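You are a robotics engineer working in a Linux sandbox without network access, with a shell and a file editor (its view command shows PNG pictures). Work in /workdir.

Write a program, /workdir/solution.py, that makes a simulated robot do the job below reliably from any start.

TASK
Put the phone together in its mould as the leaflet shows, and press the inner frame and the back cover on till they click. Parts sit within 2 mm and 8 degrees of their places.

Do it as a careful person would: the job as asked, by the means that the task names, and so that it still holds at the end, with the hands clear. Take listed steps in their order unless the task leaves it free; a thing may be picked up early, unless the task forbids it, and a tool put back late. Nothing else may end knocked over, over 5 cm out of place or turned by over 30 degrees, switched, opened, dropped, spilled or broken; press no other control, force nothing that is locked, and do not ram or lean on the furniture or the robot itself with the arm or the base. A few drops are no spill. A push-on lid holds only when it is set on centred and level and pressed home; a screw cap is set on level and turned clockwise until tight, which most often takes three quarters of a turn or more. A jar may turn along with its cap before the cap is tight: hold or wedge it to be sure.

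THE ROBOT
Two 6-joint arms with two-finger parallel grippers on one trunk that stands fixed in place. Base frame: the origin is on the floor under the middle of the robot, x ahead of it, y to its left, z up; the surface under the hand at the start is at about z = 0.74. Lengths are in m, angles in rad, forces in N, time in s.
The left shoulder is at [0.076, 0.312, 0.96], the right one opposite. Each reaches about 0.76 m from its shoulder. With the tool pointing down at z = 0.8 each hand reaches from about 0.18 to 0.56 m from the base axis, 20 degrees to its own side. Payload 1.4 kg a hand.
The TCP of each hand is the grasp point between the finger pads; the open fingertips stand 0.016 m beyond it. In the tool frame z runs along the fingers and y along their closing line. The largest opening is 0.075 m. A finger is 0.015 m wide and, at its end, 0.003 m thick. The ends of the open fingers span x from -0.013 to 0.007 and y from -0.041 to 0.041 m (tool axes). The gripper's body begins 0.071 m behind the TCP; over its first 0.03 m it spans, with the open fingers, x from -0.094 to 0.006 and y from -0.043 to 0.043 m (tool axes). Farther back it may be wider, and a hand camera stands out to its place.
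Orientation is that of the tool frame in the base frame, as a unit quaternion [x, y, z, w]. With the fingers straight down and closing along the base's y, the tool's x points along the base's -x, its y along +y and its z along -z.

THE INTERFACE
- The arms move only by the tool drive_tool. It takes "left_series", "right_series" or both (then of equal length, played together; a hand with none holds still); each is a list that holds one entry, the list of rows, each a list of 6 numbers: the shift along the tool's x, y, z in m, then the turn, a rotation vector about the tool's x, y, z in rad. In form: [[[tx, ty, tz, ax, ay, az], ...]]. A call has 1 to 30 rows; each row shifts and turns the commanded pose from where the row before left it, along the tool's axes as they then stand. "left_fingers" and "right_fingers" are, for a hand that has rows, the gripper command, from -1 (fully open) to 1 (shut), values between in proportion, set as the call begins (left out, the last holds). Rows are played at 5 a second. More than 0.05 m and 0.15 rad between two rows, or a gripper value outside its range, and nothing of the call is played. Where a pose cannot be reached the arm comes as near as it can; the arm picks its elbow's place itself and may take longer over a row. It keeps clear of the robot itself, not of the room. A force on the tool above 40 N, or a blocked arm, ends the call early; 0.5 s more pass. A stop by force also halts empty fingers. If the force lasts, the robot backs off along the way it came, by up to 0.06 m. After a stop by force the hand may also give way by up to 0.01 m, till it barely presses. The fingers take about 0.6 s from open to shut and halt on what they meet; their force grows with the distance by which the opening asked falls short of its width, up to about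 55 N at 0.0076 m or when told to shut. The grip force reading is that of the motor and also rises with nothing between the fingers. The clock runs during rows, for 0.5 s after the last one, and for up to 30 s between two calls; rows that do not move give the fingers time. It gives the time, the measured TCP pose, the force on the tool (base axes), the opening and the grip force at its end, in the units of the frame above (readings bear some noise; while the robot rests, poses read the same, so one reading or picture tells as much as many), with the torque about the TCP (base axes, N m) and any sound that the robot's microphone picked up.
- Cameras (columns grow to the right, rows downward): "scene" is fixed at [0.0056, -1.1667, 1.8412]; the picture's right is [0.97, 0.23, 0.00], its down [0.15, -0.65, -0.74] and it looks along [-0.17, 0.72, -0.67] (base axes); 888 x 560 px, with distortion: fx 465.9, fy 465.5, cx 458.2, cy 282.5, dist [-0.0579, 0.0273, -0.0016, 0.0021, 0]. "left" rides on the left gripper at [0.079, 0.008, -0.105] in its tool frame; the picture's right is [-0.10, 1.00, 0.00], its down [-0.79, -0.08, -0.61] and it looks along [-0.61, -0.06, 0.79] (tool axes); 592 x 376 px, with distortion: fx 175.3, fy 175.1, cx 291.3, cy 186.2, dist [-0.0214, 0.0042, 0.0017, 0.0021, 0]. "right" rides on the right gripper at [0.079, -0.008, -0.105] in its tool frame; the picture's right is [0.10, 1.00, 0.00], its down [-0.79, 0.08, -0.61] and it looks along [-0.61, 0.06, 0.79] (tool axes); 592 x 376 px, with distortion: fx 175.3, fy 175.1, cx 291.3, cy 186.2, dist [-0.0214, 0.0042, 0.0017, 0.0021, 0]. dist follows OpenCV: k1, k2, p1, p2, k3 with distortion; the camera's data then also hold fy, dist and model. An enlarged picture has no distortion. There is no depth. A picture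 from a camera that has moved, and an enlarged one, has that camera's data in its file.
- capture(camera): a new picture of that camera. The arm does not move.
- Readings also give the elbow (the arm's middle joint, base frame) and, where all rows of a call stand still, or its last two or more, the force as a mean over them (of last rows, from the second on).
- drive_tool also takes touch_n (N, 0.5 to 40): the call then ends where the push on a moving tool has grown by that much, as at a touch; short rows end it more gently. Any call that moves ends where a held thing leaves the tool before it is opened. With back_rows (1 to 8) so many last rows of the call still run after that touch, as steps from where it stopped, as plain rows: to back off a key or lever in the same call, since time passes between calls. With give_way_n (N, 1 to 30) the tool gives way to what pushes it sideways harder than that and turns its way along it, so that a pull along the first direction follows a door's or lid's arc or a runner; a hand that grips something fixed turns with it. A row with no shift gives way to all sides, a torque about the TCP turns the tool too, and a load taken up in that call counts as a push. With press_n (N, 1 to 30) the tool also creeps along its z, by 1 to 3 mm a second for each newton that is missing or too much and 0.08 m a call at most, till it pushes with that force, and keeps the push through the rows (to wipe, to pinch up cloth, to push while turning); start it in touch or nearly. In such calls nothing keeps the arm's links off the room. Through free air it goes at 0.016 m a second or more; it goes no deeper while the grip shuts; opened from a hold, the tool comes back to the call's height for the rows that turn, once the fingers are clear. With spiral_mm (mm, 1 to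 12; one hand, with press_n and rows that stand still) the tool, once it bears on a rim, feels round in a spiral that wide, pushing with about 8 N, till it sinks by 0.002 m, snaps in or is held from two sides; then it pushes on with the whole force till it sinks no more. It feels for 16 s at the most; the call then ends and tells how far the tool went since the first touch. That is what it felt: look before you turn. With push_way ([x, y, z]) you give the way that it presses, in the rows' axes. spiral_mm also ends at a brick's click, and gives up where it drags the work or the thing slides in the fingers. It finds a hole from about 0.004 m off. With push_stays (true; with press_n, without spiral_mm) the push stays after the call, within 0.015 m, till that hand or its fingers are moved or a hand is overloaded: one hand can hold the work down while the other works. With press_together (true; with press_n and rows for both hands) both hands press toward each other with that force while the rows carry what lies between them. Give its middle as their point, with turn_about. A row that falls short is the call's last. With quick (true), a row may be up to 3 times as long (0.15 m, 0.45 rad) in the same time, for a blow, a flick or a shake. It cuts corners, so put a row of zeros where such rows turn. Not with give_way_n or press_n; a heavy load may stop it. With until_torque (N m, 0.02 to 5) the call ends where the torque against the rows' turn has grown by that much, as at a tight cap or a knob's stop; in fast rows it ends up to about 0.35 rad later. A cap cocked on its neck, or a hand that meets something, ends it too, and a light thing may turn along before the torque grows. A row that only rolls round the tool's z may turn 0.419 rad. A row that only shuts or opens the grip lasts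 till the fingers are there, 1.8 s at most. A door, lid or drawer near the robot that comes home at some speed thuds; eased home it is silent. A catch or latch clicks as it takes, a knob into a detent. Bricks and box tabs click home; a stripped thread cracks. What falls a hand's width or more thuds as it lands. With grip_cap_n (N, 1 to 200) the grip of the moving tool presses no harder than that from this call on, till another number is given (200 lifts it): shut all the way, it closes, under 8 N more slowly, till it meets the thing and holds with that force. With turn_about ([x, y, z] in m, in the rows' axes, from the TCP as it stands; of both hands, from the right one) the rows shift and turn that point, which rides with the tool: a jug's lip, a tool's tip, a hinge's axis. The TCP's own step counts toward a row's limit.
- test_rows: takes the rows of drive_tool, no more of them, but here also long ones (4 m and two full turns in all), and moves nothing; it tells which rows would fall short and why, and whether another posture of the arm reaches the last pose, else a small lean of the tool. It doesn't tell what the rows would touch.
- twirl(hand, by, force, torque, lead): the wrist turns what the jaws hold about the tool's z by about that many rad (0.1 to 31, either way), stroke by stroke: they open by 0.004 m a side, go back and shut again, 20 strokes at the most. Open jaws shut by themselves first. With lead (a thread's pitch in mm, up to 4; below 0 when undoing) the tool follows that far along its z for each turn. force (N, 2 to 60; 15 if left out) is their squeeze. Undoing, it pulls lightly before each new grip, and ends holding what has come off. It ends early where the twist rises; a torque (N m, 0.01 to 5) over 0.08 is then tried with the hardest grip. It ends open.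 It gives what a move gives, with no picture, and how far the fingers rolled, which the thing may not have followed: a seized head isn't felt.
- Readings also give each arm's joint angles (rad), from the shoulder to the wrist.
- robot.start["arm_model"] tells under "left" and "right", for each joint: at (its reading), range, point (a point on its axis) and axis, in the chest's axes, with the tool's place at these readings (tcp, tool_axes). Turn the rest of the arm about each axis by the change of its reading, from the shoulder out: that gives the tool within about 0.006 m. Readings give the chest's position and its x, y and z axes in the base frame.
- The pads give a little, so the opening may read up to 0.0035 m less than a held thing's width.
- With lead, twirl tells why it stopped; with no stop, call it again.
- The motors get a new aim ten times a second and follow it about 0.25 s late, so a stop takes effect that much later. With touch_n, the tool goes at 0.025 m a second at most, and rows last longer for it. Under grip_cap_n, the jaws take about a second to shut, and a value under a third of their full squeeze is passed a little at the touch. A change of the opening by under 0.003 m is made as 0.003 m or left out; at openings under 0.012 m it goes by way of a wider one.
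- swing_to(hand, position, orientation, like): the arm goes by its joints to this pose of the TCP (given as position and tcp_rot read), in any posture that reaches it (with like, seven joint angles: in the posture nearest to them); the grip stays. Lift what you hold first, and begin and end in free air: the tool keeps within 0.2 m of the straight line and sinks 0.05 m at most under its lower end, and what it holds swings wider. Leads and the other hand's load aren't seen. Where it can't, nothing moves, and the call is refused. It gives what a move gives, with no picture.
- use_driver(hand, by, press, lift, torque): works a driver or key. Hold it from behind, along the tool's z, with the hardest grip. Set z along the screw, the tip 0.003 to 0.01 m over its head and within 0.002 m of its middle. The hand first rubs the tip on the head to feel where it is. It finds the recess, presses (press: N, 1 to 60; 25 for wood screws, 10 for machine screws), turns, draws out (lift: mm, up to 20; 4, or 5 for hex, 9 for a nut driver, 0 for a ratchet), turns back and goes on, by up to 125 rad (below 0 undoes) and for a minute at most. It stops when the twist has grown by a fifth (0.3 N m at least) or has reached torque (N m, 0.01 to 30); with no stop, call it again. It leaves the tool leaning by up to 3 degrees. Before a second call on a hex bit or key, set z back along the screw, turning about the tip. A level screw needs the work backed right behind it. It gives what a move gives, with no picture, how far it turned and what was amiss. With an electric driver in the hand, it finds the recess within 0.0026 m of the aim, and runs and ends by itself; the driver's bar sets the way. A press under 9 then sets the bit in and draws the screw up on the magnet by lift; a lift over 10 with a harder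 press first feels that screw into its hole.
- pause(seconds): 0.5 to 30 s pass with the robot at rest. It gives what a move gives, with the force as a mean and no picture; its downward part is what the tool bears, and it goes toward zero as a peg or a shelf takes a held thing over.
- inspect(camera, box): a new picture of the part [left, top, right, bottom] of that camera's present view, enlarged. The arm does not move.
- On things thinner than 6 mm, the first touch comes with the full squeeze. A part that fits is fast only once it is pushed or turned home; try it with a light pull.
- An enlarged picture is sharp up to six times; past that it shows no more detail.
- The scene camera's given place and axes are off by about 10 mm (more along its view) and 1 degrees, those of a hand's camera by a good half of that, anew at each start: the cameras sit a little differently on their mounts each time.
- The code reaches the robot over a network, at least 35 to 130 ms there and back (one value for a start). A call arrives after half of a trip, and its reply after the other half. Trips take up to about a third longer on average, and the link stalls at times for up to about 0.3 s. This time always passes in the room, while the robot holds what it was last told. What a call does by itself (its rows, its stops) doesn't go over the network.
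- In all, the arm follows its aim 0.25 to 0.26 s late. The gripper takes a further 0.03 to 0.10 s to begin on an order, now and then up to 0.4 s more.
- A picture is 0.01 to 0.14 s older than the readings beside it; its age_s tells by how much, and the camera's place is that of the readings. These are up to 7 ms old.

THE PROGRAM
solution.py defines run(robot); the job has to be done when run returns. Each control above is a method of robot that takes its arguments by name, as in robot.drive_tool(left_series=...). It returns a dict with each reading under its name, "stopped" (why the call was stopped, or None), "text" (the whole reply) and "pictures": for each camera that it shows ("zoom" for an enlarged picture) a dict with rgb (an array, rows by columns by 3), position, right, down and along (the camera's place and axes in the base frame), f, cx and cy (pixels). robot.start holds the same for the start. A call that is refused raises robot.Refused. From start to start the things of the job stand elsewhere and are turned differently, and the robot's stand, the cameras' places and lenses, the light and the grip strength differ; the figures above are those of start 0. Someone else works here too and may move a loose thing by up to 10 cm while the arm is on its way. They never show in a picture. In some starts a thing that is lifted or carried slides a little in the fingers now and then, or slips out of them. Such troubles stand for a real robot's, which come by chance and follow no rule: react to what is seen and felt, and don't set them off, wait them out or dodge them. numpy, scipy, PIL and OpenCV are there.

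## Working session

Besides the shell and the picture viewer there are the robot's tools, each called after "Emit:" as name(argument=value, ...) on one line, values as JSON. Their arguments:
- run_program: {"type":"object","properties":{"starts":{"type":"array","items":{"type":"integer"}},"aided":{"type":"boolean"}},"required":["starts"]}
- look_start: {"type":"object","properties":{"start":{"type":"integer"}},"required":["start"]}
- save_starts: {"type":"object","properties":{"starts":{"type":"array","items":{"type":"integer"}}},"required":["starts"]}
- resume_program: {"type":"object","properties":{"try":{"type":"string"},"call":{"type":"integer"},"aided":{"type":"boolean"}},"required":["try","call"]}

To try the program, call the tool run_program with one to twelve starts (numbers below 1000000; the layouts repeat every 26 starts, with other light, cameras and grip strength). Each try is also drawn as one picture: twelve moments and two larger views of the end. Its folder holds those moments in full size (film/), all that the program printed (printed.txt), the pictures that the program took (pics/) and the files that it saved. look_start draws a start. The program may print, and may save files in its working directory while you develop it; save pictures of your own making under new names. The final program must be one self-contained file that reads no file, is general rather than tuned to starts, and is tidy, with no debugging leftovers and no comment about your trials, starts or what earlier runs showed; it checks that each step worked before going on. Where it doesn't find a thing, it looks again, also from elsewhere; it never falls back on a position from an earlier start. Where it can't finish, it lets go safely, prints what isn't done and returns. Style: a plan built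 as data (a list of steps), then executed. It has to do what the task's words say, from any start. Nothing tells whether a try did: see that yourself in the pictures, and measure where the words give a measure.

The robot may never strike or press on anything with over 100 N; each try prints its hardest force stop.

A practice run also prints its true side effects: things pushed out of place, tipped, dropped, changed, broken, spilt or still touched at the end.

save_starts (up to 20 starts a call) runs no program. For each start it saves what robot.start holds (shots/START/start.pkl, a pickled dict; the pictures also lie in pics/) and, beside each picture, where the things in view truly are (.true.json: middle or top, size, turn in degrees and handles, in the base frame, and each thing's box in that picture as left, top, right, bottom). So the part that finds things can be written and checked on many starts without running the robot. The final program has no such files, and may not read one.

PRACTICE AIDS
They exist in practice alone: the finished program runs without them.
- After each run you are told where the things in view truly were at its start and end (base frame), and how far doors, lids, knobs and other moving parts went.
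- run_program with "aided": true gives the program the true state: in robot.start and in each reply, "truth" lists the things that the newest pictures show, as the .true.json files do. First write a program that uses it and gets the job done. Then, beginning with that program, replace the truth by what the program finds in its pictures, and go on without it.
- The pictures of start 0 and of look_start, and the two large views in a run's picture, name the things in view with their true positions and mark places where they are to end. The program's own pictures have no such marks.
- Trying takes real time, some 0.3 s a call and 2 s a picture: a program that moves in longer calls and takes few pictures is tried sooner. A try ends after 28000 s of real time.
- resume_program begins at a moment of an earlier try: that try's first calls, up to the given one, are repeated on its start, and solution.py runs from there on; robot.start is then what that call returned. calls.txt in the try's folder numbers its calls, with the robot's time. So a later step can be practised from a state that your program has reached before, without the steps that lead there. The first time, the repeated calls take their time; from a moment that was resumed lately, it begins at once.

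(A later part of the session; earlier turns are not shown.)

```bash
cd /workdir && cat src/50_bench.py
```

```text
# ---------------------------------------------------------------- the bench as the cameras see it

TRANSIT = 21.0    # the height at which the fingertips pass over everything on the mat


def raised(T, height):
    return pose((0, 0, height)) @ T


def levelled(T, z):
    return flat(*T[:2, 3], z, yaw_of(T))


def lies_flat(part, T):
    return np.abs(T[2, :2]) @ part.size[:2] < 1.5


class Bench:
    """Keeps track of the arms, the mould and the parts."""
    SPOTS = [[(0, 0), (-140, 0), (140, 0)], [(-190, -90), (0, -90), (190, -90)], [(190, 90), (0, 90), (-190, 90)]]

    def __init__(self, robot):
        self.robot, self.belief = robot, Belief()
        self.poses = self.belief.poses
        self.belief.put("mat", np.eye(4), np.zeros(6))
        self.mats = self.find_mats()
        self.arms = [Arm(robot, side, self.mats[0]) for side in ("right", "left")]
        self.active, self.mould_known, self.stocked = None, False, False
        self.loose, self.fitted, self.stands, self.setbacks = set(), set(), {}, 0
        # The part in the active hand, where and how it was taken, its pose in the tool's frame, and how it then looked.
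        self.held = self.taken_at = self.grip = self.in_hand = self.held_view = None

    @property
    def mould(self):
        return self.poses["mould"]

    @property
    def mould_edges(self):
        return MOULD + chassis_edges(self.fitted)

    def seat(self, part):
        return self.mould @ part.seat

    def over_mould(self, point, margin=0.0):
        return self.mould_known and (np.abs(carry(inv(self.mould), point)[:2]) < (75 + margin, 34 + margin)).all()

    def known_parts(self):
        return {part: self.seat(part) if part in self.fitted else self.poses[part]
                for part in PARTS if part in self.fitted | self.loose}

    def part_solids(self, without=None):
        return [part.solid @ inv(T) for part, T in self.known_parts().items() if part is not without]

    def obstacles(self, without=None):
        stands = [block(0, 0, *np.multiply(part.size[:2], 0.75), MAT - PEDESTAL, 0) @ inv(T)
                  for part, T in self.stands.items()]
        return GROUND + stands + placed(WALLS + GUIDES, self.mould) + self.part_solids(without)

    # -- taking bearings

    def find_mats(self):
        """Rough work frames from the first pictures, the likeliest first."""
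        found = []
        for name, data in self.robot.start["pictures"].items():
            eye = from_axes([data["right"], data["down"], data["along"]], 1000 * np.array(data["position"]))
            solids = [] if name == "scene" else placed(hand_solids(WIDEST), inv(camera_mount(name)))
            found.append(Sight([Picture(data)], inv(eye), solids).locate(
                MAT_EDGE, MAT_PAINT, np.array([450.0, 0]), 420, 740 - TABLE, np.arange(-np.pi, 0, 3 * DEG), 0.08)[0])
        return [f.T for f in sorted(found, key=lambda f: -f.share)]

    def acquire(self, arm):
        """Finds the mat with this arm's camera, and how that camera sits."""
        for point, frame in itertools.product(((0, 0), (70, -40), (-70, -40), (0, 60)), self.mats):
            arm.errors = Errors(arm.chain, frame)
            arm.go(self.viewpoint(arm, point, 150))
            arm.calibrated = arm.calibrated or arm.calibrate()
            self.clear_view()
            eye = inv(arm.tool @ arm.mount)
            sight = Sight([arm.picture(carry(eye, area(-330, 330, -220, 220, MAT)))], eye, self.blinds())
            rough = sight.locate(MAT_EDGE, MAT_PAINT, np.zeros(2), 150, 0, np.arange(-20, 21) * DEG, 0.12)[0].T
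            starts = [rough @ pose((x, y, 0)) for x in range(-70, 71, 35) for y in (-35, 0, 35)] + [np.eye(4)]
            found = max((sight.fit(MAT_EDGE, T, [30, 30, 10, 0.04, 0.04, 0.1], narrowing(25, 0.8), grain=0.5)
                         for T in starts), key=lambda f: f.count)
            if arm.calibrated and found.share > 0.85 and found.count > 150:
                self.mats.insert(0, levelled(frame @ found.T, frame[2, 3]))
                for other in self.arms:
                    other.errors = other.errors if other.sighted else Errors(other.chain, self.mats[0])
                arm.sighted = True
                self.belief.reset(arm, Errors.DOUBT)
                self.belief.expect(arm, "mat")
                self.belief.learn(arm, "mat", arm.mount @ eye @ found.T, found.doubt)
                return
        raise Trouble("the mat was not found")

    def lose_track(self):
        """Gives up the places of the things on the mat or, if none are left to give up, that of the mat."""
        if not self.loose and not self.mould_known:
            for arm in self.arms:
                arm.sighted = False
        self.loose, self.mould_known, self.stocked = set(), False, False

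    def clear_view(self):
        if not self.held:
            self.active.fingers(WIDEST)

    def blinds(self):
        """What hides things from the active camera, in its frame."""
        arm = self.active
        return arm.solids + (placed([hull(self.held.box(0.8))], inv(arm.mount) @ self.in_hand) if self.held else [])

    def shown(self, thing, model, camera=None):
        """What the active camera, where it is or at another pose, would see of a thing's edges."""
        arm, T = self.active, self.poses[thing]
        camera = arm.tool @ arm.mount if camera is None else camera
        eye = camera[:3, 3]
        points = carry(T, model.seen_from(carry(inv(T), eye)))
        guides = placed(GUIDES, self.mould) if self.mould_known else []
        seen = carry(inv(camera), points)
        return model[arm.in_view(seen) & ~hidden(seen, np.zeros(3), self.blinds())
                     & ~hidden(points, eye, guides, -0.3) & ~hidden(points, eye, self.part_solids(thing), 0.7)]

    def observe(self, sight, thing, model, reach, grain=0.1, share=0.6, shift=0.0):
        """Corrects the belief and the sight by a thing, if it shows where it is due or a shift from there."""
        if len(model.cues) < 12:
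            return False
        arm, T = self.active, self.poses[thing]
        doubt = self.belief.expect(arm, thing)
        if shift:
            found = sight.seek(model, T, doubt, reach, grain, shift)
        else:
            found = sight.fit(model, T, doubt, narrowing(reach), grain=grain)
        if found.share < share or found.count < 12:
            return False
        self.belief.learn(arm, thing, arm.mount @ sight.T @ found.T, found.doubt)
        sight.T = inv(arm.tool @ arm.mount)
        return True

    def sight(self, points, details):
        """Pictures of some points together, and of further sets of points enlarged."""
        arm = self.active
        if len(points) < 25:
            raise Trouble("the camera has nothing to take its bearings from")
        eye = inv(arm.tool @ arm.mount)
        return Sight([arm.picture(carry(eye, p), 6) for p in (points, *details)], eye, self.blinds())

    def orient(self, sight, thing, models, reach, grain, shift):
        """Observes a landmark by one of its models, with more and more doubt in the arm's readings."""
        for more, share in ((0, 0.62), (2, 0.55), (6, 0.45)):
            self.belief.blur(self.active, np.r_[more * Errors.BACKLASH, np.zeros(len(Errors.DOUBT) - 6)])
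            if any(self.observe(sight, thing, model, reach, grain, share, shift) for model in models):
                return True
        return False

    def bearings_by_mould(self, details):
        model = self.shown("mould", self.mould_edges)
        sight = self.sight(carry(self.mould, model.corners[:, 0]), details)
        if not self.orient(sight, "mould", [model], 1, 0.1, 2):
            self.mould_known = False
            raise Trouble("the mould is not where it was")
        return sight

    def reconcile(self, sight, thing, model, grain):
        """Observes the mat or the mould as if one had shifted on the other. The doubt stays only if that fits."""
        kept = self.belief.P.copy()
        self.belief.blur(*((self.active, Errors.SHIFTED) if thing == "mat" else (thing, (2, 2, 0, 0, 0, 0.015))))
        if not self.observe(sight, thing, model, 1.2, grain, 0.78, 1):
            self.belief.P = kept

    def bearings_by_mat(self, details, target):
        """Fits the mat and what lies on it as one, then each thing alone. Parts seen at a low slant are left out."""
        eye = (self.active.tool @ self.active.mount)[:3, 3]
        near = [part for part in PARTS if part in self.loose and unit(eye - self.poses[part][:3, 3])[2] > 0.6]
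        marks = [("mat", MAT_EDGE, 0.5)] + [("mould", MOULD, 0.25)] * self.mould_known
        marks += [(part, part.edges.thinned(20 + int(sum(part.size) / 2)), 0.35) for part in near]
        models = [self.shown(thing, model).moved(self.poses[thing]) for thing, model, _ in marks]
        sight = self.sight(join(models).corners[:, 0], details)
        fixed = models[:1 + self.mould_known]
        choices = [join(models), join(fixed)], fixed[::-1]
        if not any(self.orient(sight, "mat", choice, 2, 0.6, 1) for choice in choices):
            self.lose_track()
            raise Trouble("the things on the mat are not where they were")
        for thing, model, grain in marks:
            if thing in self.loose:
                self.belief.blur(thing, (0.1, 0.1, 0, 0, 0, 0.002))
            model = self.shown(thing, model)
            missed = thing is not target and not self.observe(sight, thing, model, 1.2, grain, 0.65)
            if missed and thing not in self.loose:
                self.reconcile(sight, thing, model, grain)
        self.observe(sight, "mat", self.shown("mat", RULER), 1.2, 0.25, 0.65)
        return sight

    def look(self, *details, target=None, reach=3.0):
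        """Takes the active hand's bearings, and those of a part that lies within reach of its pose."""
        arm = self.active
        self.belief.blur(arm, arm.errors.drift(arm.q))
        if target:
            details = [carry(self.poses[target], target.box(reach + 2))]
        middle = details[0].mean(0) if details else arm.tip
        by_mould = self.over_mould(middle, 17) and arm.tip[2] < 80
        if self.mould_known:
            self.belief.blur("mould", (0.06, 0.06, 0, 0, 0, 0.0005))
        sight = self.bearings_by_mould(details) if by_mould else self.bearings_by_mat(details, target)
        if target:
            model = self.shown(target, target.marks if self.over_mould(middle) else target.edges)
            if not self.observe(sight, target, model, 1, 0.15, 0.75, reach / 3):
                self.belief.blur(target, (2, 2, 0, 0, 0, 0.06 if target.symmetry else 0))
                if not self.observe(sight, target, model, 1, 0.15, 0.55, reach / 3):
                    self.loose.discard(target)
                    self.fitted.discard(target)
                    raise Trouble(f"the {target.name} is not where it was")
        sight.solids = arm.solids
        return sight

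    def suppose(self, part, T, shift, height, tilt, turn):
        """Starts afresh on a part's pose, with these doubts."""
        self.belief.put(part, T, [shift, shift, height, tilt, tilt, turn if part.symmetry else 0])

    # -- getting about

    @property
    def transit(self):
        return TRANSIT + 5 * bool(self.held)

    def at_transit(self, tool):
        return raised(tool, self.transit - carry(tool, (0, 0, TIP))[2])

    def use(self, arm):
        if arm is not self.active:
            self.park()
            self.active = arm
        if not arm.sighted:
            self.acquire(arm)
        return arm

    def park(self):
        arm, self.active = self.active, None
        if arm:
            if arm.sighted:
                self.rise(arm, 70)
            rest = arm.chain.solve(pose((250, np.sign(arm.chain.points[0, 1]) * 440, 970)) @ DOWN)
            arm.follow(arm.path(arm.q, rest, 40))

    def rise(self, arm, height):
        """Straight up, till the fingertips are at least at this height."""
        if arm.tip[2] < height - 3:
            first = [raised(arm.tool, k) for k in (1.5, 4, 8) if arm.tip[2] + k < min(height - 2, 18)]
            arm.go(*map(arm.within_reach, first + [raised(arm.tool, height - arm.tip[2])]), step=15)

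    def travel(self, goal):
        """Up, across and down to a tool pose."""
        arm = self.active
        tip = carry(goal, (0, 0, TIP))
        if np.linalg.norm(tip[:2] - arm.tip[:2]) > 6 or np.linalg.norm(twist(inv(goal) @ arm.tool)[3:]) > 0.1:
            self.rise(arm, self.transit)
            arm.go(arm.within_reach(raised(goal, max(self.transit - tip[2], 0))), arch=0.2)
            if tip[2] >= self.transit - 3:
                return
        arm.go(goal, step=7)

    def viewpoint(self, arm, point, height):
        """A tool pose, fingertips at this height, from which the camera sees a point steeply past the fingers."""
        axis = carry(inv(arm.errors.frame()), arm.chain.points[0])[:2]
        out = np.array(point[:2]) - axis
        for tilt in np.arange(0, 40, 2) * DEG:
            lean = pose((0, 0, height), (0, -tilt, 0)) @ pose((0, 0, TIP)) @ DOWN
            x, _, z = (lean @ arm.mount)[:3, 3]
            distance = max(np.linalg.norm(out) - x - z * np.tan(22 * DEG + tilt), 200)
            T = flat(*(axis + unit(out) * distance), 0, np.arctan2(out[1], out[0])) @ lean
            if distance < 400 or arm.strain(T) < 5:
                break
        return arm.within_reach(T)

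    def nearest_arm(self, point):
        spot = carry(self.mats[0], (*point[:2], 0))
        return min(self.arms,
                   key=lambda arm: np.linalg.norm((spot - arm.chain.points[0])[:2]) - 40 * (arm is self.active))

    # -- finding things

    def survey(self, x, y):
        """A sight of the bench round a point, with that point. It also finds the mould, if that is wanted and there."""
        arm = self.use(self.active if self.held else self.nearest_arm((x, y)))
        self.travel(self.viewpoint(arm, (x, y), 150))
        self.clear_view()
        sight = self.look(*[area(x, x + 115 * a, y, y + 125 * b, PEDESTAL, 2) for a, b in CORNERS])
        if not self.mould_known:
            self.spot_mould(sight, np.array([x, y], float))
        return sight, np.array([x, y], float)

    def spot_mould(self, sight, middle):
        fits, doubt = [], [10, 10, 1, 0.005, 0.005, 0.1]
        rough = sight.locate(PLATE, PLATE_PAINT, middle, 170, 0, np.arange(-np.pi / 2, np.pi / 2, 2 * DEG), 0.3)[0].T
        for T in (rough, rough @ flat(0, 0, 0, np.pi)):
            T = sight.fit(MOULD, T, doubt, narrowing(5, 0.8)).T
            fits.append(sight.fit(self.mould_edges, T, doubt, (0.7, 0.5, 0.4)))
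        if "mould" in self.poses:
            best = max(fits, key=lambda f: np.cos(yaw_of(f.T) - yaw_of(self.mould)))
        else:
            best = max(fits, key=lambda f: f.count)
        if best.count > 150:
            self.belief.put("mould", levelled(best.T, 0), [3, 3, 0, 0, 0, 0.02])
            self.mould_known = self.observe(sight, "mould", self.shown("mould", MOULD), 2, 0.2, shift=1)

    def find_mould(self):
        for spot in ((0, 0), (-90, -30), (90, -30), (0, 70), (0, -90)):
            if not self.mould_known:
                self.survey(*spot)
        if not self.mould_known:
            raise Trouble("the mould was not found")

    def candidates(self, part, surveys, turn, height):
        """Where the part may lie, the likeliest first, if its turn and height are so far off those on its stand."""
        model, found = part.edges, []
        scale = np.clip(30 / model.radius, 0.5, 1.8)
        step, turn = 1.5 / scale / model.radius, min(turn, np.pi / part.symmetry) if part.symmetry else 0
        yaws = yaw_of(self.mould) + np.arange(-turn, turn + step / 2, step)
        paint = part.paint + [(BLUE, ring(part.size[0] + 7, part.size[1] + 7, 0))]
        for (sight, middle), corner in itertools.product(surveys, CORNERS):
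            quarter = middle + 60 * np.array(corner)
            found += [(sight, f) for f in sight.locate(model, paint, quarter, 62, PEDESTAL, yaws, scale)]
        others = [T[:2, 3] for other, T in self.known_parts().items() if other is not part]
        found = [(sight, f) for sight, f in found if all(np.linalg.norm(f.T[:2, 3] - other) > 5 for other in others)]
        fits = []
        for sight, rough in sorted(found, key=lambda pair: -pair[1].share)[:8]:
            ray = rough.T[:3, :3].T @ unit(sight.eye - rough.T[:3, 3])
            along = np.r_[ray * height / ray[2], 0, 0, 0]
            doubt = covariance([1.2, 1.2, 0.1, 0.005, 0.005, 0.05 if part.symmetry else 1e-4]) + np.outer(along, along)
            fine = sight.seek(model, rough.T, doubt, 1)
            if all(np.linalg.norm(fine.T[:2, 3] - f.T[:2, 3]) > 3 for f in fits):
                fits.append(Fit(fine.T, (rough.share + fine.share) / 2))
        return sorted(fits, key=lambda f: -f.share)

    def take_stock(self):
        """Finds the mould, and the parts that lie on their stands."""
        surveys = [self.survey(*spot) for spot in self.SPOTS[0]]
        self.find_mould()
        for part in sorted(set(PARTS) - self.fitted, key=lambda part: -np.prod(part.size)):
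            for found in self.candidates(part, surveys, 12 * DEG, 0.3)[:1]:
                T = levelled(found.T, PEDESTAL)
                if found.share > 0.6 and np.linalg.norm((self.stands.setdefault(part, T) - T)[:2, 3]) < 5:
                    self.suppose(part, T, 1, 0, 0, 0.03)
                    self.loose.add(part)
        self.stocked = True

    def find(self, part):
        """Looks for a part that may lie anyhow: first round where it was last, then all over the mat.
        Returns the part, or the one of its upsets as which it was found."""
        last, barren = [[self.poses[part][:2, 3]]] if part in self.poses else [], []
        for spots in last + self.SPOTS:
            surveys = [self.survey(*spot) for spot in spots]
            self.find_mould()
            guesses = [(found.share - 0.15 * (shape is not part), shape, found.T) for shape in (part, *part.upsets)
                       for found in self.candidates(shape, surveys, np.pi, 6)[:2]]
            for share, shape, T in sorted(guesses, key=lambda guess: -guess[0]):
                if share > 0.45 and all(np.linalg.norm(T[:2, 3] - spot) > 4 for tried, spot in barren if tried is shape):
                    barren.append((shape, T[:2, 3]))
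                    if self.confirm(shape, T):
                        self.poses[part] = self.poses[shape]
                        return shape
        raise Trouble(f"the {part.name} was not found")

    def confirm(self, part, T):
        """Whether a close look bears out that the part lies near T; if so, it is taken to lie where it was seen."""
        self.suppose(part, T, 2.5, 5, 0.08, 0.05)
        try:
            T = self.examine(part, 4)
        except Trouble:
            return False
        w, h = np.array(part.size[:2]) / 2
        sunk = lift_over(carry(T, [part.top]), GROUND + placed(WALLS + GUIDES, self.mould) + self.part_solids(part), 0, 0) > 0
        underside = carry(T, area(-w, w, -h, h, 0, 9))
        afloat = T[2, 3] > PEDESTAL + 2 and lift_over(underside, self.obstacles(part), 1, 2.5) <= 0
        if sunk or afloat:
            return False
        level = min((TABLE, MAT, PEDESTAL, 0), key=lambda z: abs(z - T[2, 3]))
        if abs(level - T[2, 3]) < 1.4 and lies_flat(part, T):
            self.suppose(part, levelled(T, level), 1, 0, 0, 0.02)
        self.loose.add(part)
        return True

    def examine(self, part, reach):
        """Measures a part from two sides."""
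        middle = self.poses[part][:3, 3]
        if not self.active or np.linalg.norm(self.active.tip[:2] - middle[:2]) > max(part.size) / 2 + 8:
            self.travel(self.viewpoint(self.use(self.nearest_arm(middle)), middle, TRANSIT + 10))
        arm = self.active
        self.rise(arm, TRANSIT)
        arm.fingers(WIDEST)
        first = unit(self.look(target=part, reach=reach).eye - middle)

        def worth(T):
            camera = T @ arm.mount
            count = len(self.shown(part, part.marks.thinned(30), camera).cues)
            bearings = len(self.shown("mould", MOULD, camera).cues) if self.over_mould(middle) else 1
            ray = unit(camera[:3, 3] - middle)
            return (count * bearings + 1) * ray[2] * min(np.linalg.norm(ray - first), 0.45) / max(arm.strain(T), 5) ** 3
        ways = [(70 * np.cos(a), 70 * np.sin(a), 0) for a in np.arange(0, 360, 15) * DEG]
        self.travel(max((pose(way) @ arm.tool for way in ways), key=worth))
        self.look(target=part, reach=reach / 2)
        return self.poses[part]
```

```bash
cd /workdir && cat src/00_head.py src/20_models.py; cat exp/toss.py
```

```text
"""Puts the phone together in its mould, in the order of the leaflet.

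The arms' readings are too coarse for pockets with 0.3 mm of play, so every pose that matters is
measured by fitting edge models of the mould, the parts and the fingers to hand camera pictures.
Lengths are in mm and angles in rad. The work frame has x along the mat and z up; its origin is
over the mat's middle, level with the top of the mould's plate.
"""
import functools
import itertools
from dataclasses import dataclass, replace

import cv2
import numpy as np
from scipy.ndimage import gaussian_filter1d
from scipy.spatial import ConvexHull
from scipy.spatial.transform import Rotation

DEG = np.pi / 180
DICE = np.random.default_rng(0)


# ---------------------------------------------------------------- poses as 4 x 4 matrices

def pose(shift=(0, 0, 0), turn=(0, 0, 0)):
    T = np.eye(4)
    T[:3, :3] = cv2.Rodrigues(np.array(turn, float))[0]
    T[:3, 3] = shift
    return T


def flat(x, y, z, yaw=0.0):
    return pose((x, y, z), (0, 0, yaw))


def from_axes(axes, origin):
    u, _, vt = np.linalg.svd(np.array(axes, float).T)
    T = np.eye(4)
    T[:3, :3], T[:3, 3] = u @ vt, origin
    return T


def inv(T):
    S = np.eye(4)
    S[:3, :3] = T[:3, :3].T
    S[:3, 3] = -T[:3, :3].T @ T[:3, 3]
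    return S


def carry(T, points):
    return np.asarray(points, float) @ T[:3, :3].T + T[:3, 3]


def twist(T):
    """The shift and the rotation vector of a pose."""
    return np.r_[T[:3, 3], Rotation.from_matrix(T[:3, :3]).as_rotvec()]


def yaw_of(T):
    return np.arctan2(T[1, 0], T[0, 0])


def wrap(angle, period=2 * np.pi):
    return (angle + period / 2) % period - period / 2


def unit(v):
    return v / np.maximum(np.linalg.norm(v, axis=-1, keepdims=True), 1e-9)


def about(T, point, turn):
    """The pose T, turned by a rotation vector about a point."""
    return pose(point) @ pose(turn=turn) @ pose(-np.asarray(point, float)) @ T


# ---------------------------------------------------------------- the phone

TABLE, MAT, PEDESTAL, FLOOR, RIB_TOP, RIM_TOP, GUIDE_TOP = -13.0, -10.0, -3.2, 2.0, 3.8, 4.5, 10.0
PLAY = 0.3
BLUE, METAL, BLACK = (15, 75, 170), (150, 158, 172), (36, 38, 44)
MOSS, GOLD, ORANGE = (45, 95, 65), (190, 140, 50), (200, 115, 50)
CORNERS = list(itertools.product((-1, 1), repeat=2))


@dataclass(eq=False)
class Part:
    """A part's frame has its origin in the middle of its underside."""
    name: str
    size: tuple
    place: tuple
    paint: list
    marks: Edges           # the edges that show against any ground
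    outline: Edges = None  # those that its pocket hides
    symmetry: int = 1      # how many of its turns look alike; 0 for all
    ribs: str = ""         # the sides on which its pocket's rib stands free
    holds: list = None     # what it can be taken by, the best first: x, y, length, width, the fingertips' height, top
    bulk: tuple = None     # where it has its full height: x, y, length, width
    top: tuple = None      # a point on which it can be pushed
    proud: float = 0.0     # how far it stands above its place till it is pressed on
    hover: float = 2.2     # how far above its place it is let go, if the fingers have room
    shy: tuple = (0, 0)    # the side of its place on which it is least likely to catch on something
    backs: tuple = ()      # the colour that it shows when it lies on its face, and that when it lies on a side
    leans: range = range(0, 37, 3)    # the degrees by which the hand may lean to take it
    quarters: range = range(4)        # the quarter turns in which it may take it

    def __post_init__(self):
        self.holds = self.holds or [(0, 0, *self.size[:2], 0.45, self.size[2])]
        self.top = self.top or (0, 0, self.size[2])
        self.edges, self.small = self.marks + self.outline if self.outline else self.marks, max(self.size) < 20
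        self.seat, self.solid = flat(*self.place), block(*(self.bulk or (0, 0, *self.size[:2])), 0, self.size[2])
        self.upsets = [self.upset(colour, on_side) for on_side, colour in enumerate(self.backs)]

    def upset(self, colour, on_side):
        """The part as it lies on its face or on a side, as a part of its own."""
        thickness = self.holds[0][-1]
        length, width, height = (max(self.size), thickness, min(self.size[:2])) if on_side else self.size
        section = [(0, 0 if on_side else height - thickness), (0, height)]
        marks = rect(0, 0, length, width, section, ANY, step=(length + width) / 30)
        return Part(f"overturned {self.name}", (length, width, height), self.place,
                    [(colour, area(-length / 3, length / 3, -width / 3, width / 3, height))],
                    marks if self.symmetry or on_side else disc(0, 0, width, section, ANY, 48),
                    symmetry=2, leans=range(36, 43, 3), quarters=range(on_side, 4, 1 + on_side))

    def box(self, margin=0.0):
        w, h = np.array(self.size[:2]) / 2 + margin
        return np.r_[area(-w, w, -h, h, 0, 2), area(-w, w, -h, h, self.size[2], 2)]


def logic_board():
    shields = [patch(-2.9, 13, *span, [(0, 3.5)], ANY) for span in ((4.6, 16.4), (-17.4, 1.4))]
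    plugs = [patch(-13.5, -11.75, *span, [(0, 2.55)], WARM, 0.5, sides="NSE") for span in ((7.5, 14.65), (-4.55, 2.65))]
    return Part("logic board", (30, 39, 3.5), (45, -11, FLOOR),
                [(MOSS, area(-13, -5, -18, 18, 1)), (METAL, area(-1, 11, -15, 14, 3))],
                join(shields + plugs), rect(0, 0, 30, 39, [(0, 0.5), (0, 1.3)], GREEN, 2),
                ribs="NE", holds=[(0, 0, 30, 39, -0.8, 1.3)], bulk=(5, -0.5, 16, 34), top=(3, -4, 3.5), backs=(MOSS,))


def charging_board():
    marks = (patch(-11.9, -0.75, 5.05, 10.95, [(0, 1.4), (0, 3.9)], DARK, step=0.7, sides="NSE")
             + patch(-12, -5.2, -11.9, -4.35, [(0, 1.4), (0, 3.9)], ANY, 1.5, 0.7, "NSE"))
    return Part("charging board", (24, 28, 4), (-59, 16.5, FLOOR),
                [(GOLD, area(1, 10, -12, 12, 1)), (BLACK, area(-10, -2, 6.5, 9.5, 4, 2))],
                marks, rect(0, 0, 24, 28, [(0, 0.5), (0, 1.2)], WARM, 2, 1),
                ribs="S", holds=[(0, 0, 24, 28, -0.7, 1.3)], bulk=(-6.5, -0.6, 11, 23), top=(3, 0, 1.3), backs=(GOLD,))


def camera(name, width, height, can, lens, x, y, ribs):
    marks = (disc(0, 0, lens, [(0, can + 0.2), (0, height)], DARK, 32)
             + rect(0, 0, width - 0.2, width - 0.2, [(0, can)], ANY, step=width / 14))
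    return Part(name, (width, width, height), (x, y, FLOOR),
                [(BLACK, ring(0.58 * lens, 0.58 * lens, height, 3)), (METAL, ring(0.78 * width, 0.78 * width, can, 2))],
                marks, symmetry=4, ribs=ribs, holds=[(0, 0, width, width, can / 2 - 1.5, can)], backs=(ORANGE, METAL))


def sounder(name, size, height, plate, x, y):
    return Part(name, (*size, height), (x, y, FLOOR),
                [(BLACK, ring(*np.add(size, plate) / 2, height)), (METAL, ring(*np.multiply(plate, 0.6), height, 3))],
                rect(0, 0, *plate, [(0, height)], BRIGHT, 1.3, sum(plate) / 35),
                rect(0, 0, *size, [(0, 0.4), (0, height - 0.4)], DARK, 1.2, sum(size) / 30),
                symmetry=2, ribs="N", backs=(BLACK, BLACK))


def motor():
    return Part("motor", (10, 10, 4), (-59, -4.7, FLOOR), [((145, 35, 35), area(-2, 2, -2, 2, 4))],
                disc(0, 0, 7.6, [(0, 4)], RED, 32) + disc(0, 0, 10.05, [(0, 3.55)], ANY, 32),
                symmetry=0, ribs="EW", backs=(METAL, METAL))


def battery():
    marks = patch(-5.37, 25, -22.5, -13.44, [(0, 3.95)], BRIGHT) + rect(33, 9, 4, 36, [(0, 4)], WARM, 0, 1, "W")
    outline = (rect(-2, 0, 66, 55.6, [(0, 0.3), (0, 3.7)], DARK, 2, 2, "NSW")
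               + rect(33, 0, 4, 56, [(0, 0), (0, 4)], WARM, 2, 2, "E"))
    return Part("battery", (70, 56, 4), (-8, 0, FLOOR),
                [(BLACK, area(-31, 27, -9, 24, 4)), ((190, 165, 50), area(33, 33, 0, 25, 4))], marks, outline)


def inner_frame():
    contacts = [rect(x, y, 3.25, 2.3, [(0, 4.5)], WARM, 0.5, 1) for x in (-67.85, -49.9, 67.55) for y in (-5.8, -25.8)]
    outline = (rect(0, 0, 149.1, 67.5, [(0, 1.4), (0, 3.95), (-0.7, 4.3)], DARK, 9, 3)
               + rect(-7.5, 0, 73.4, 64.9, [(0, 4), (0, 4.1)], WARM, 7, 3, "EW", True))
    return Part("inner frame", (150, 68, 4.5), (0, 0, 3.5),
                [((42, 48, 90), np.r_[area(-71, -48, 0, 28, 4.5), area(31, 70, 5, 9, 4.5)]),
                 ((105, 112, 150), area(38, 55, -21, -2, 4.5))],
                join(contacts) + patch(34.65, 58.7, -24.85, 1.17, [(0, 4.5)], BRIGHT), outline,
                holds=[(0, 0, 150, 68, 0.8, 4.5), (51.9, 0, 45.4, 20, 0.35, 4.5)],
                top=(35, 5, 4.5), proud=1.3, hover=9.3, shy=(-0.7, -0.7))


def back_cover():
    marks = (patch(34.67, 72.4, 9.68, 30.4, [(0, 1.5), (0, 3.4)], ANY, 4.5)
             + disc(45, 21, 9, [(0, 3.6)], BRIGHT) + disc(63.5, 21, 12.15, [(0, 3.6)], BRIGHT)
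             + rect(0, 0, 150, 68, [(0, 0), (0, 1.5)], WARM, 9, 2.5))
    return Part("back cover", (150, 68, 1.5), (0, 0, 7.5),
                [((200, 105, 60), area(-68, 68, -28, 4, 1.5, 5)), (BLACK, area(53, 55, 12, 29, 3.4, 3))], marks,
                holds=[(0, 0, 150, 68, -1.5, 1.5), (53.5, 17.5, 36, 5, 1.55, 3.5)], proud=1.3, hover=5.3)


LOUDSPEAKER = sounder("loudspeaker", (24, 19), 4.4, (15.05, 13.5), -59, -21.5)
INNER_PARTS = [
    logic_board(), charging_board(),
    camera("large camera", 15, 5.4, 3.85, 11.95, 63.5, 21, "SW"),
    camera("small camera", 11, 5.05, 3.6, 8.3, 45, 21, "NSEW"),
    sounder("earpiece", (8.5, 15), 4, (5.35, 10.55), 67.5, -21),
    camera("selfie camera", 8, 4.1, 2.9, 5.45, 67.5, -3.5, "NS"),
    motor(), LOUDSPEAKER, battery(),
]
FRAME, COVER = LIDS = [inner_frame(), back_cover()]
PARTS = INNER_PARTS + LIDS
GUIDES = [solid for a, b in CORNERS for solid in (block(69 * a, 37.3 * b, 24.6, 6, 0, GUIDE_TOP),
                                                  block(78.3 * a, 28.8 * b, 6, 23, 0, GUIDE_TOP))]
WALLS = ([block(0, 0, 184, 102, MAT, 0), block(0, 0, 150, 68, 0, RIB_TOP)]
         + [block(0, 33 * side, 150, 2, 0, RIM_TOP) for side in (-1, 1)]
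         + [block(74 * side, 0, 2, 68, 0, RIM_TOP) for side in (-1, 1)])
GROUND = [block(0, 0, 480, 270, TABLE, MAT), block(0, 0, 4000, 4000, TABLE - 20, TABLE)]


def guide_edges():
    wall, found = [(0, 0), (0, GUIDE_TOP)], []
    for a, b in CORNERS:
        found += [line((58 * a, 40.3 * b), (79 * a, 40.3 * b), (0, b), wall, DARK, 2),
                  line((81.3 * a, 18.5 * b), (81.3 * a, 38 * b), (a, 0), wall, DARK, 2),
                  line((56.7 * a, 37.3 * b), (56.7 * a, 39.5 * b), (-a, 0), wall, DARK, 1),
                  line((78.3 * a, 17.4 * b), (80.5 * a, 17.4 * b), (0, -b), wall, DARK, 1)]
    return join(found)


def chassis_edges(filled):
    """The edges that the chassis shows with these parts in it."""
    found = [rect(-8, 16 * side, 60, 9, [(0, FLOOR + 0.05)], BRIGHT, step=2) for side in (-1, 1)]
    found.append(rect(0, 0, 150, 68, [(0, 0), (0, RIM_TOP - 0.8), (-0.7, RIM_TOP - 0.1)], DARK, trim=20, step=2.5))
    for part in INNER_PARTS:
        box = (*part.place[:2], part.size[0] + 2 * PLAY, part.size[1] + 2 * PLAY)
        step = 1.2 + part.size[0] / 40
        if part not in filled:
            found.append(rect(*box, [(0, FLOOR), (0, FLOOR + 1.3), (-0.6, RIB_TOP)], DARK, 1.2, step, hole=True))
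        if part.ribs:
            found.append(rect(*box, [(1, FLOOR), (1, RIB_TOP)], DARK, 0.5, step, part.ribs))
    return join(found)


PLATE = rect(0, 0, 184, 102, [(-0.87, -0.2), (-0.1, -0.97)], WARM, trim=8, step=2.5)
MOULD = PLATE + guide_edges()
PLATE_PAINT = [(METAL, ring(172, 92, 0)), (BLUE, ring(205, 122, MAT))]
MAT_EDGE = rect(0, 0, 479.8, 269.7, [(0, -11.9), (0, -10.7)], COOL, trim=10, step=3)
RULER = edges(np.c_[np.linspace(-220, 220, 89), np.full(89, -126)], np.tile((1, 0), (89, 1)), [(0, MAT - 0.1)], STROKE)
MAT_PAINT = [(BLUE, ring(440, 230, MAT, 7)), (BLUE, ring(360, 160, MAT))]


# ---------------------------------------------------------------- the hand, in the tool's frame

TIP, WIDEST = 16.0, 75.0
FACE, FRONT, BACK = 5.05, 7.0, -8.0    # the x of a finger's front as it is seen, and of its pad's two edges
DOWN = pose(turn=(0, np.pi, 0))
# Cross-sections of a finger: z, the x of its back, its thickness.
FINGER = np.array([(TIP, -6.52, 2.69), (-11.7, -29.7, 7.53), (-30, -45, 14.95), (-71, -80, 32)])


def finger_corners(opening, side, section):
    z, back, thickness = FINGER[section]
    pad = opening / 2 + 0.13
    return np.array([(x, side * y, z) for x in (FACE, back) for y in (pad, pad + thickness)])


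def finger_edges(opening):
    found = []
    for side in (-1, 1):
        tip, knee, root = (finger_corners(opening, side, k) for k in range(3))
        outward = np.array([0.0, side, 0])
        found += [ridge(tip[1], knee[1], outward, 20), ridge(knee[1], root[1], outward, 20),
                  ridge(tip[0], tip[1], np.array([0.5, 0, 1]), 6),
                  ridge(tip[0], tip[2], -outward, 10), ridge(tip[2], knee[2], -outward, 20)]
    return join(found)


def finger_points(closed, opened):
    """Points of the space that the fingers' ends sweep between two openings."""
    points = []
    for z in TIP - np.array([0, 1.5, 3, 5, 8, 12, 20]):
        back, thickness = (np.interp(-z, -FINGER[:, 0], FINGER[:, k]) for k in (1, 2))
        points.append(area(min(back, BACK), FRONT, closed / 2, opened / 2 + thickness, z, 5))
    return np.concatenate(points + [p * (1, -1, 1) for p in points])


def hand_solids(opening):
    fingers = [hull(np.r_[finger_corners(opening, side, k), finger_corners(opening, side, k + 1)])
               for side in (-1, 1) for k in range(3)]
    return fingers + [block(-44, 0, 100, 90, -200, -71)]


def camera_mount(side):
    s = 1 if side == "right" else -1
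    return from_axes([[0.0967 * s, 0.9953, 0], [-0.7871, 0.0768 * s, -0.6121], [-0.6092, 0.0588 * s, 0.7908]],
                     (79, -7.4 * s, -104.75))

KEY = {"logic board": "logic", "charging board": "charging", "large camera": "large", "small camera": "small", "earpiece": "earpiece", "selfie camera": "selfie", "motor": "motor", "loudspeaker": "loudsp"}
def tilt_of(part):
    return next((t["tilt"] for n, t in TRUTH.items() if KEY[part.name] in n), None)

def plain_run(robot):
    h = Hands(robot)
    for arm in h.arms:
        h.active = arm
        h.park()
    h.take_stock()
    rng = np.random.default_rng(int(robot.start["pictures"]["left"]["rgb"].sum()))
    t0 = time.time()
    for k in rng.permutation(8):
        part = INNER_PARTS[k]
        shape, out = part, []
        try:
            for n in range(4):
                if time.time() - t0 > BUDGET:
                    break
                Hands.TOSS = int(rng.choice(ANGLES))
                save_state(h, "toss " + part.name)
                kept, part.leans = part.leans, range(36, 43, 3)
                try:
                    h.pick(shape, raised(h.poses[shape], TRANSIT))
                finally:
                    part.leans = kept
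                lean = -twist(inv(h.grip.spot) @ h.grip.tool @ DOWN)[4] / DEG
                at = h.poses[part] = h.tumble()
                TRUTH.clear()
                shape = h.find(part)
                out.append("%.0f+%d h%.0f -> tilt %s d%.0f %s;" % (lean, Hands.TOSS, at[2, 3] - MAT, tilt_of(part), np.linalg.norm((h.poses[part] - at)[:2, 3]), "up" if shape is part else ("face", "side")[part.upsets.index(shape)]))
                note("TOSS", part, out[-1])
                if shape is part:
                    break
        except Trouble as t:
            out.append(f"tilt {tilt_of(part)} trouble {str(t)[:50]}")
            note("TOSS", part, out[-1])
            h.recover(2)
        if out:
            print(part.name, *out)
    h.park()
BUDGET, ANGLES = 540, (42, 50, 58)
```

```bash
cd /workdir && cat src/40_arm.py; cat src/30_kin.py
```

```text
# ---------------------------------------------------------------- one arm with its camera

class Trouble(Exception):
    """A step has not gone as it should; the text tells how."""


class Setback(Trouble):
    """The inner frame or the back cover has to come off again."""


class Arm:
    """Moves by joint angles. A joint sticks till its aim leads it by its slack, and stops a little by chance."""
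    STIFFNESS = np.array([80, 80, 80, 10, 10, 10]) * 1000.0    # N mm / rad
    SLACK = np.array([0.33, 1.0, 0.44, 0.56, 0.56, 0.38]) * DEG
    ROW = np.array([1000, 1000, 1000, 1, 1, 1])

    def __init__(self, robot, side, work):
        self.robot, self.side = robot, side
        self.chain = Chain(robot.start, side)
        self.errors = Errors(self.chain, work)
        self.mount, self.lens = camera_mount(side), robot.start["pictures"][side]
        self.clicks, self.calibrated, self.sighted = 0, False, False
        self.read(robot.start)
        self.take_aim()

    # -- readings

    def read(self, reply):
        """Takes the joint angles that agree best with the rounded readings of the angles and the pose."""
        angles = np.array(reply[self.side + "_joint angles"])[Chain.JOINTS]
        T, slopes = self.chain.with_slopes(angles)
        turn = Rotation.from_quat(reply[self.side + "_tcp_rot"]) * Rotation.from_matrix(T[:3, :3].T)
        miss = np.r_[1000 * np.array(reply[self.side + "_position"]) - T[:3, 3], turn.as_rotvec(), np.zeros(6)]
        noise = np.repeat([0.1, 0.0007, 0.0006], [3, 3, 6])
        self.q = angles + np.linalg.lstsq(np.r_[slopes, np.eye(6)] / noise[:, None], miss / noise, rcond=None)[0]
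        self.opening = 1000 * reply[self.side + "_grip_width"]
        self.listen(reply)

    def listen(self, reply):
        """Counts the catches that have snapped in, less those that have popped out."""
        heard = str(reply.get("heard"))
        self.clicks += heard.count("snap") - heard.count("pop")

    @property
    def tool(self):
        return self.errors.tool(self.q)

    @property
    def tip(self):
        return carry(self.tool, (0, 0, TIP))

    def room(self, T):
        return self.chain.room(self.errors.posture(T))

    def strain(self, T, bend=0.85):
        """How awkward a pose is: the straighter the elbow, the less sure is the hand. It should bend by so much."""
        q = self.errors.posture(T)
        room = self.chain.room(q)
        return np.inf if room < 0.03 else 3 / (q[2] - 0.2) + 50 * max(bend - q[2], 0) + 10 * max(0.15 - room, 0)

    def within_reach(self, T):
        """The pose T, leaning outward about the fingertips as far as it takes to be in reach."""
        tip = carry(T, (0, 0, TIP))
        out = tip - carry(inv(self.errors.frame()), self.chain.points[0])
        axis = unit(np.cross(out, (0, 0, 1)))
        leaning = (about(T, tip, axis * tilt) for tilt in np.arange(0, 40, 1.5) * DEG)
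        return next((S for S in leaning if self.room(S) > 0), T)

    # -- moving

    def take_aim(self):
        """Sets the commanded pose afresh, to where the arm is; rows only add to it."""
        self.command = T = self.chain.forward(self.q)
        self.bias, self.bias_doubt = np.zeros(6), 2.0
        self.read(self.robot.swing_to(hand=self.side, position=(T[:3, 3] / 1000).tolist(),
                                      orientation=Rotation.from_matrix(T[:3, :3]).as_quat().tolist(),
                                      like=np.insert(self.q, 2, 0).tolist()))

    def play(self, rows, **options):
        for first in range(0, len(rows), 30):
            reply = self.robot.drive_tool(**{self.side + "_series": [rows[first:first + 30]]}, **options)
            self.read(reply)
            if reply["stopped"]:
                self.take_aim()
                raise Trouble(f"the {self.side} arm was stopped: {reply['stopped']}")

    def drive(self, aims):
        """Plays aims for the joints. The rows are rounded as the robot rounds them, so that they add up exactly."""
        rows = []
        for aim in aims:
            target = self.chain.forward(aim)
            whole = twist(inv(self.command) @ target)
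            for left in range(int(max(np.linalg.norm(whole[:3]) / 45, np.linalg.norm(whole[3:]) / 0.14)) + 1, 0, -1):
                row = (twist(inv(self.command) @ target) / left / self.ROW).round(4)
                self.command = self.command @ pose(*(row * self.ROW).reshape(2, 3))
                rows.append(row.tolist())
        self.play(rows)

    def follow(self, postures, free=True):
        """Leads the joints through postures and leaves their aims in the middle of their slack.
        A move that ends in free air also tells what bias the aims need."""
        here, lead, aims = self.q, np.zeros(6), []
        for q in postures:
            last, lead = lead, np.where(np.abs(q - here) > 1e-5, np.sign(q - here) * self.SLACK, lead)
            aims += [here + lead] * bool((last != lead).any() and np.abs(q - here).max() < 2 * DEG) + [q + lead]
            here = q
        self.bias_doubt += 0.02 + 2 * np.abs(here - self.q).max()
        self.drive(np.array(aims + [here + lead, here]) + self.bias)
        if free and np.abs(here - self.q).max() > 3 * DEG:
            self.take_aim()
        elif free:
            self.bias_doubt /= 1 + self.bias_doubt
            self.bias = np.clip(self.bias + self.bias_doubt * (here - self.q), -1.5 * DEG, 1.5 * DEG)

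    def posture(self, T):
        q = self.errors.posture(T)
        if self.chain.room(q) < -0.1:
            raise Trouble(f"the {self.side} arm cannot reach {T[:3, 3].round()}")
        return q

    def path(self, start, goal, step, arch=0.0):
        """Postures from one to another, with the tool's height changing evenly, but for an arch over the way."""
        ends = [self.chain.forward(q) for q in (start, goal)]
        change = twist(inv(ends[0]) @ ends[1])
        count = int(max(np.linalg.norm(change[:3]) / step, np.abs(goal - start).max() / 0.11)) + 1
        postures, arch = [], min(arch * np.linalg.norm(change[:3]), 20)
        for share in np.arange(1, count) / count:
            q = start + share * (goal - start)
            T = self.chain.forward(q)
            T[2, 3] = ends[0][2, 3] + share * (ends[1][2, 3] - ends[0][2, 3]) + arch * np.sqrt(np.sin(np.pi * share))
            level = self.chain.solve(T, q)
            postures.append(q if level is None else level)
        return postures + [goal]

    def go(self, *poses, step=25.0, arch=0.0, free=True):
        """Moves the tool through poses in the work frame."""
        postures = [self.q]
        for T in poses:
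            postures += self.path(postures[-1], self.posture(T), step, arch)
        last = postures[-1] - postures[-2]
        ease = [postures[-1] - share * last for share in (0.4, 0.12)] if step > 8 else []
        self.follow(postures[1:-1] + ease + postures[-1:], free)

    def hop(self, T):
        """Comes down on a pose from 8 mm above it, with every joint sliding, always the same way."""
        goal, way = self.posture(T), np.array([0, 0, -0.7, 0, 0.6, 0.5]) * DEG
        slopes = self.chain.with_slopes(goal)[1][:3]
        way[[0, 1, 3]] = np.linalg.solve(slopes[:, [0, 1, 3]], (0, 0, 8) - slopes @ way)
        self.follow([(self.q + goal + way) / 2] + [goal + share * way for share in (1, 1, 0.75, 0.5, 0.25, 0)])

    def push(self, point, forces):
        """From a touch, bears on a point with one force (work frame) after the other. A click skips to the last."""
        start, clicks, frame = self.q, self.clicks, self.errors.frame()
        T, slopes = self.chain.with_slopes(start + self.errors.offsets(start, self.errors.x))
        lever, last = carry(frame, point) - T[:3, 3], start
        for index, force in enumerate(np.array(forces) @ frame[:3, :3].T, 1):
            if self.clicks == clicks or index == len(forces):
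                aim = start + slopes.T @ np.r_[force, np.cross(lever, force)] / self.STIFFNESS
                self.drive(np.r_[np.linspace(last, aim, 5)[1:], [aim, aim]] + self.bias)
                last = aim

    def fingers(self, opening):
        """Sets the opening; one just short of the widest is avoided, as the fingers make no small steps. The cap on
        the grip stays while they open, so that a part gets no last hard squeeze."""
        opening = WIDEST if opening > WIDEST - 3.5 else opening
        if abs(opening - self.opening) > 0.5:
            cap = {"grip_cap_n": 200} if opening < self.opening else {}
            self.play([[0] * 6], **{self.side + "_fingers": 1 - 2 * opening / WIDEST}, **cap)

    def grip(self, force):
        self.play([[0] * 6], **{self.side + "_fingers": 1}, grip_cap_n=force)

    # -- looking

    def picture(self, points, margin=4):
        """An enlarged picture of points in the camera's frame, as far as they are in view."""
        height, width = self.lens["rgb"].shape[:2]
        size = np.array([width, height])
        uv = (self.lens["cx"], self.lens["cy"]) + self.lens["f"] * points[:, :2] / points[:, 2:].clip(1)
        low, high = (uv.min(0) - margin).clip(0, size), (uv.max(0) + margin).clip(0, size)
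        half = size / 2 * np.clip(((high - low) / size).max(), 1 / 6, 1)
        middle = ((low + high) / 2).clip(half, size - half)
        box = np.rint(np.r_[middle - half, middle + half]).astype(int).tolist()
        reply = self.robot.inspect(camera=self.side, box=box)
        self.listen(reply)
        return Picture(reply["pictures"]["zoom"])

    def in_view(self, points):
        """Which points in the camera's frame the picture shows."""
        height, width = self.lens["rgb"].shape[:2]
        return (np.abs(points[:, :2]) * self.lens["f"] < points[:, 2:] * (width / 2, height / 2)).all(1)

    @property
    def solids(self):
        return placed(hand_solids(self.opening), inv(self.mount))

    def calibrate(self):
        """Finds how the camera sits from where it sees the fingers."""
        found = Fit(inv(camera_mount(self.side)), doubt=covariance([5, 5, 5, 0.008, 0.008, 0.008]))
        for opening in (WIDEST, 36):
            self.fingers(opening)
            model, prior = finger_edges(self.opening), found
            sight = Sight([self.picture(carry(prior.T, model.corners[:, 0]), 20 if opening > 50 else 4)], np.eye(4), [])
            found = sight.seek(model, prior.T, prior.doubt, 1.5)
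            if found.share < 0.6:
                return False
        self.mount = inv(found.T)
        return True


# ---------------------------------------------------------------- kinematics

class Chain:
    """The six joints of an arm, as its readings describe them."""
    JOINTS = [0, 1, 3, 4, 5, 6]

    def __init__(self, start, side):
        model = start["arm_model"][side]
        chest = pose(1000 * np.array(start["chest position"]))
        self.zero = np.array(model["at"])[self.JOINTS]
        self.low, self.high = np.array(model["range"])[self.JOINTS].T
        self.points = carry(chest, 1000 * np.array(model["point"])[self.JOINTS])
        self.axes = unit(np.array(model["axis"])[self.JOINTS])
        self.tool = chest @ from_axes(model["tool_axes"], 1000 * np.array(model["tcp"]))

    def links(self, q):
        T, frames = np.eye(4), []
        for point, axis, angle in zip(self.points, self.axes, q - self.zero):
            step = pose(turn=axis * angle)
            step[:3, 3] = point - step[:3, :3] @ point
            T = T @ step
            frames.append(T)
        return np.array(frames)

    def forward(self, q):
        return self.links(q)[-1] @ self.tool

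    def with_slopes(self, q):
        """The tool's pose, and its shift and turn (base axes) for each joint."""
        frames = self.links(q)
        T = frames[-1] @ self.tool
        axes = np.einsum("nij,nj->ni", frames[:, :3, :3], self.axes)
        points = np.einsum("nij,nj->ni", frames[:, :3, :3], self.points) + frames[:, :3, 3]
        return T, np.r_[np.cross(axes, T[:3, 3] - points).T, axes.T]

    def guess(self, T):
        """A posture with the elbow up from which to solve for T."""
        out = T[:2, 3] - self.points[0, :2]
        bearing, way = np.arctan2(out[1], out[0]), np.sign(self.axes[0, 2])
        return np.array([bearing * way, 0.9, 1.2, 1.0, np.pi / 2, wrap(bearing - yaw_of(T) - np.pi) * way])

    def solve(self, goal, q=None):
        """Joint angles for a tool pose, or None if it is out of reach."""
        q = self.guess(goal) if q is None else np.array(q, float)
        weights = np.array([1, 1, 1, 200, 200, 200])
        for _ in range(25):
            T, slopes = self.with_slopes(q)
            turn = cv2.Rodrigues(goal[:3, :3] @ T[:3, :3].T)[0].ravel()
            miss = np.r_[goal[:3, 3] - T[:3, 3], turn] * weights
            if np.abs(miss).max() < 0.005:
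                return q
            slopes = slopes * weights[:, None]
            step = np.linalg.solve(slopes.T @ slopes + np.eye(6), slopes.T @ miss)
            q = q + step / max(1, np.abs(step).max() / 0.4)
        return None

    def room(self, q):
        """How far (rad) a posture is from the joints' ends and from a stretched elbow."""
        return -1.0 if q is None else min((q - self.low).min(), (self.high - q).min(), q[2] - 0.3)


class Errors:
    """The way in which an arm's true pose in the work frame differs from its readings: the joints' offsets,
    their sag under the arm's weight, the camera's skew about the fingertips, and the work frame's place."""
    OFFSET, SAG, SKEW, WORK = slice(0, 6), slice(6, 12), slice(12, 14), slice(14, 18)
    DOUBT = np.r_[[1.2 * DEG] * 5, 4 * DEG, [0.8 * DEG] * 6, [0.5 * DEG] * 2, 20, 20, 3, 5 * DEG]
    SHIFTED = np.r_[np.zeros(14), 1.5, 1.5, 0, 0.1 * DEG]
    BACKLASH = np.array([0.1, 0.05, 0.05, 0.05, 0.05, 0.05]) * DEG

    def __init__(self, chain, work):
        self.chain, self.work, self.last = chain, work, None
        self.x = np.zeros(len(self.DOUBT))

    def frame(self, x=None):
        return self.work @ flat(*(self.x if x is None else x)[self.WORK])

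    def offsets(self, q, x):
        return x[self.OFFSET] + x[self.SAG] * self.chain.with_slopes(q)[1][2] / 400

    def skew(self, x):
        return about(np.eye(4), (0, 0, TIP), (*x[self.SKEW], 0))

    def tool(self, q, x=None):
        x = self.x if x is None else x
        return inv(self.frame(x)) @ self.chain.forward(q + self.offsets(q, x)) @ self.skew(x)

    def posture(self, T):
        """The joint readings at which the tool truly has the pose T, or None."""
        true = self.chain.solve(self.frame() @ T @ inv(self.skew(self.x)))
        if true is None:
            return None
        return true - self.offsets(true - self.offsets(true, self.x), self.x)

    def drift(self, q):
        """How far the errors may have changed on the way since the last sighting."""
        way = np.zeros(6) if self.last is None else np.abs(q - self.last)
        self.last = q
        return np.r_[self.BACKLASH + 0.25 * DEG * np.sqrt(way + 0.3 * way.max()), np.zeros(len(self.x) - 6)]


class Belief:
    """One Kalman filter for the errors of the arms and the poses of the things on the bench."""

    def __init__(self):
        self.P, self.slots, self.poses = np.zeros((0, 0)), {}, {}

    def reset(self, member, doubt):
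        if member not in self.slots:
            self.slots[member] = slice(len(self.P), len(self.P) + len(doubt))
            self.P = np.pad(self.P, (0, len(doubt)))
        self.P[self.slots[member]] = self.P[:, self.slots[member]] = 0
        self.blur(member, doubt)

    def blur(self, member, doubt):
        self.P[self.slots[member], self.slots[member]] += covariance(doubt)

    def put(self, thing, T, doubt):
        self.poses[thing] = T
        self.reset(thing, doubt)

    def expect(self, arm, thing):
        """The covariance of a thing's pose as seen from an arm's tool."""
        def seen(x):
            return inv(arm.errors.tool(arm.q, x)) @ self.poses[thing]
        x = arm.errors.x
        back, self.H = inv(seen(x)), np.zeros((6, len(self.P)))
        self.H[:, self.slots[arm]] = np.array([twist(back @ seen(x + e)) for e in 1e-5 * np.eye(len(x))]).T / 1e-5
        self.H[:, self.slots[thing]] = np.eye(6)
        return self.H @ self.P @ self.H.T

    def learn(self, arm, thing, seen, doubt):
        """Takes in the thing's pose as seen from the tool, and the doubt to which the expected one has shrunk."""
        before = self.H @ self.P @ self.H.T
        gain = self.P @ self.H.T @ np.linalg.inv(before)
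        for _ in range(3):
            change = gain @ twist(inv(self.poses[thing]) @ arm.tool @ seen)
            for member, slot in self.slots.items():
                if member in self.poses:
                    self.poses[member] = self.poses[member] @ pose(*change[slot].reshape(2, 3))
                else:
                    member.errors.x = member.errors.x + change[slot]
        self.P = self.P - gain @ (before - doubt) @ gain.T
        self.P = (self.P + self.P.T) / 2
```

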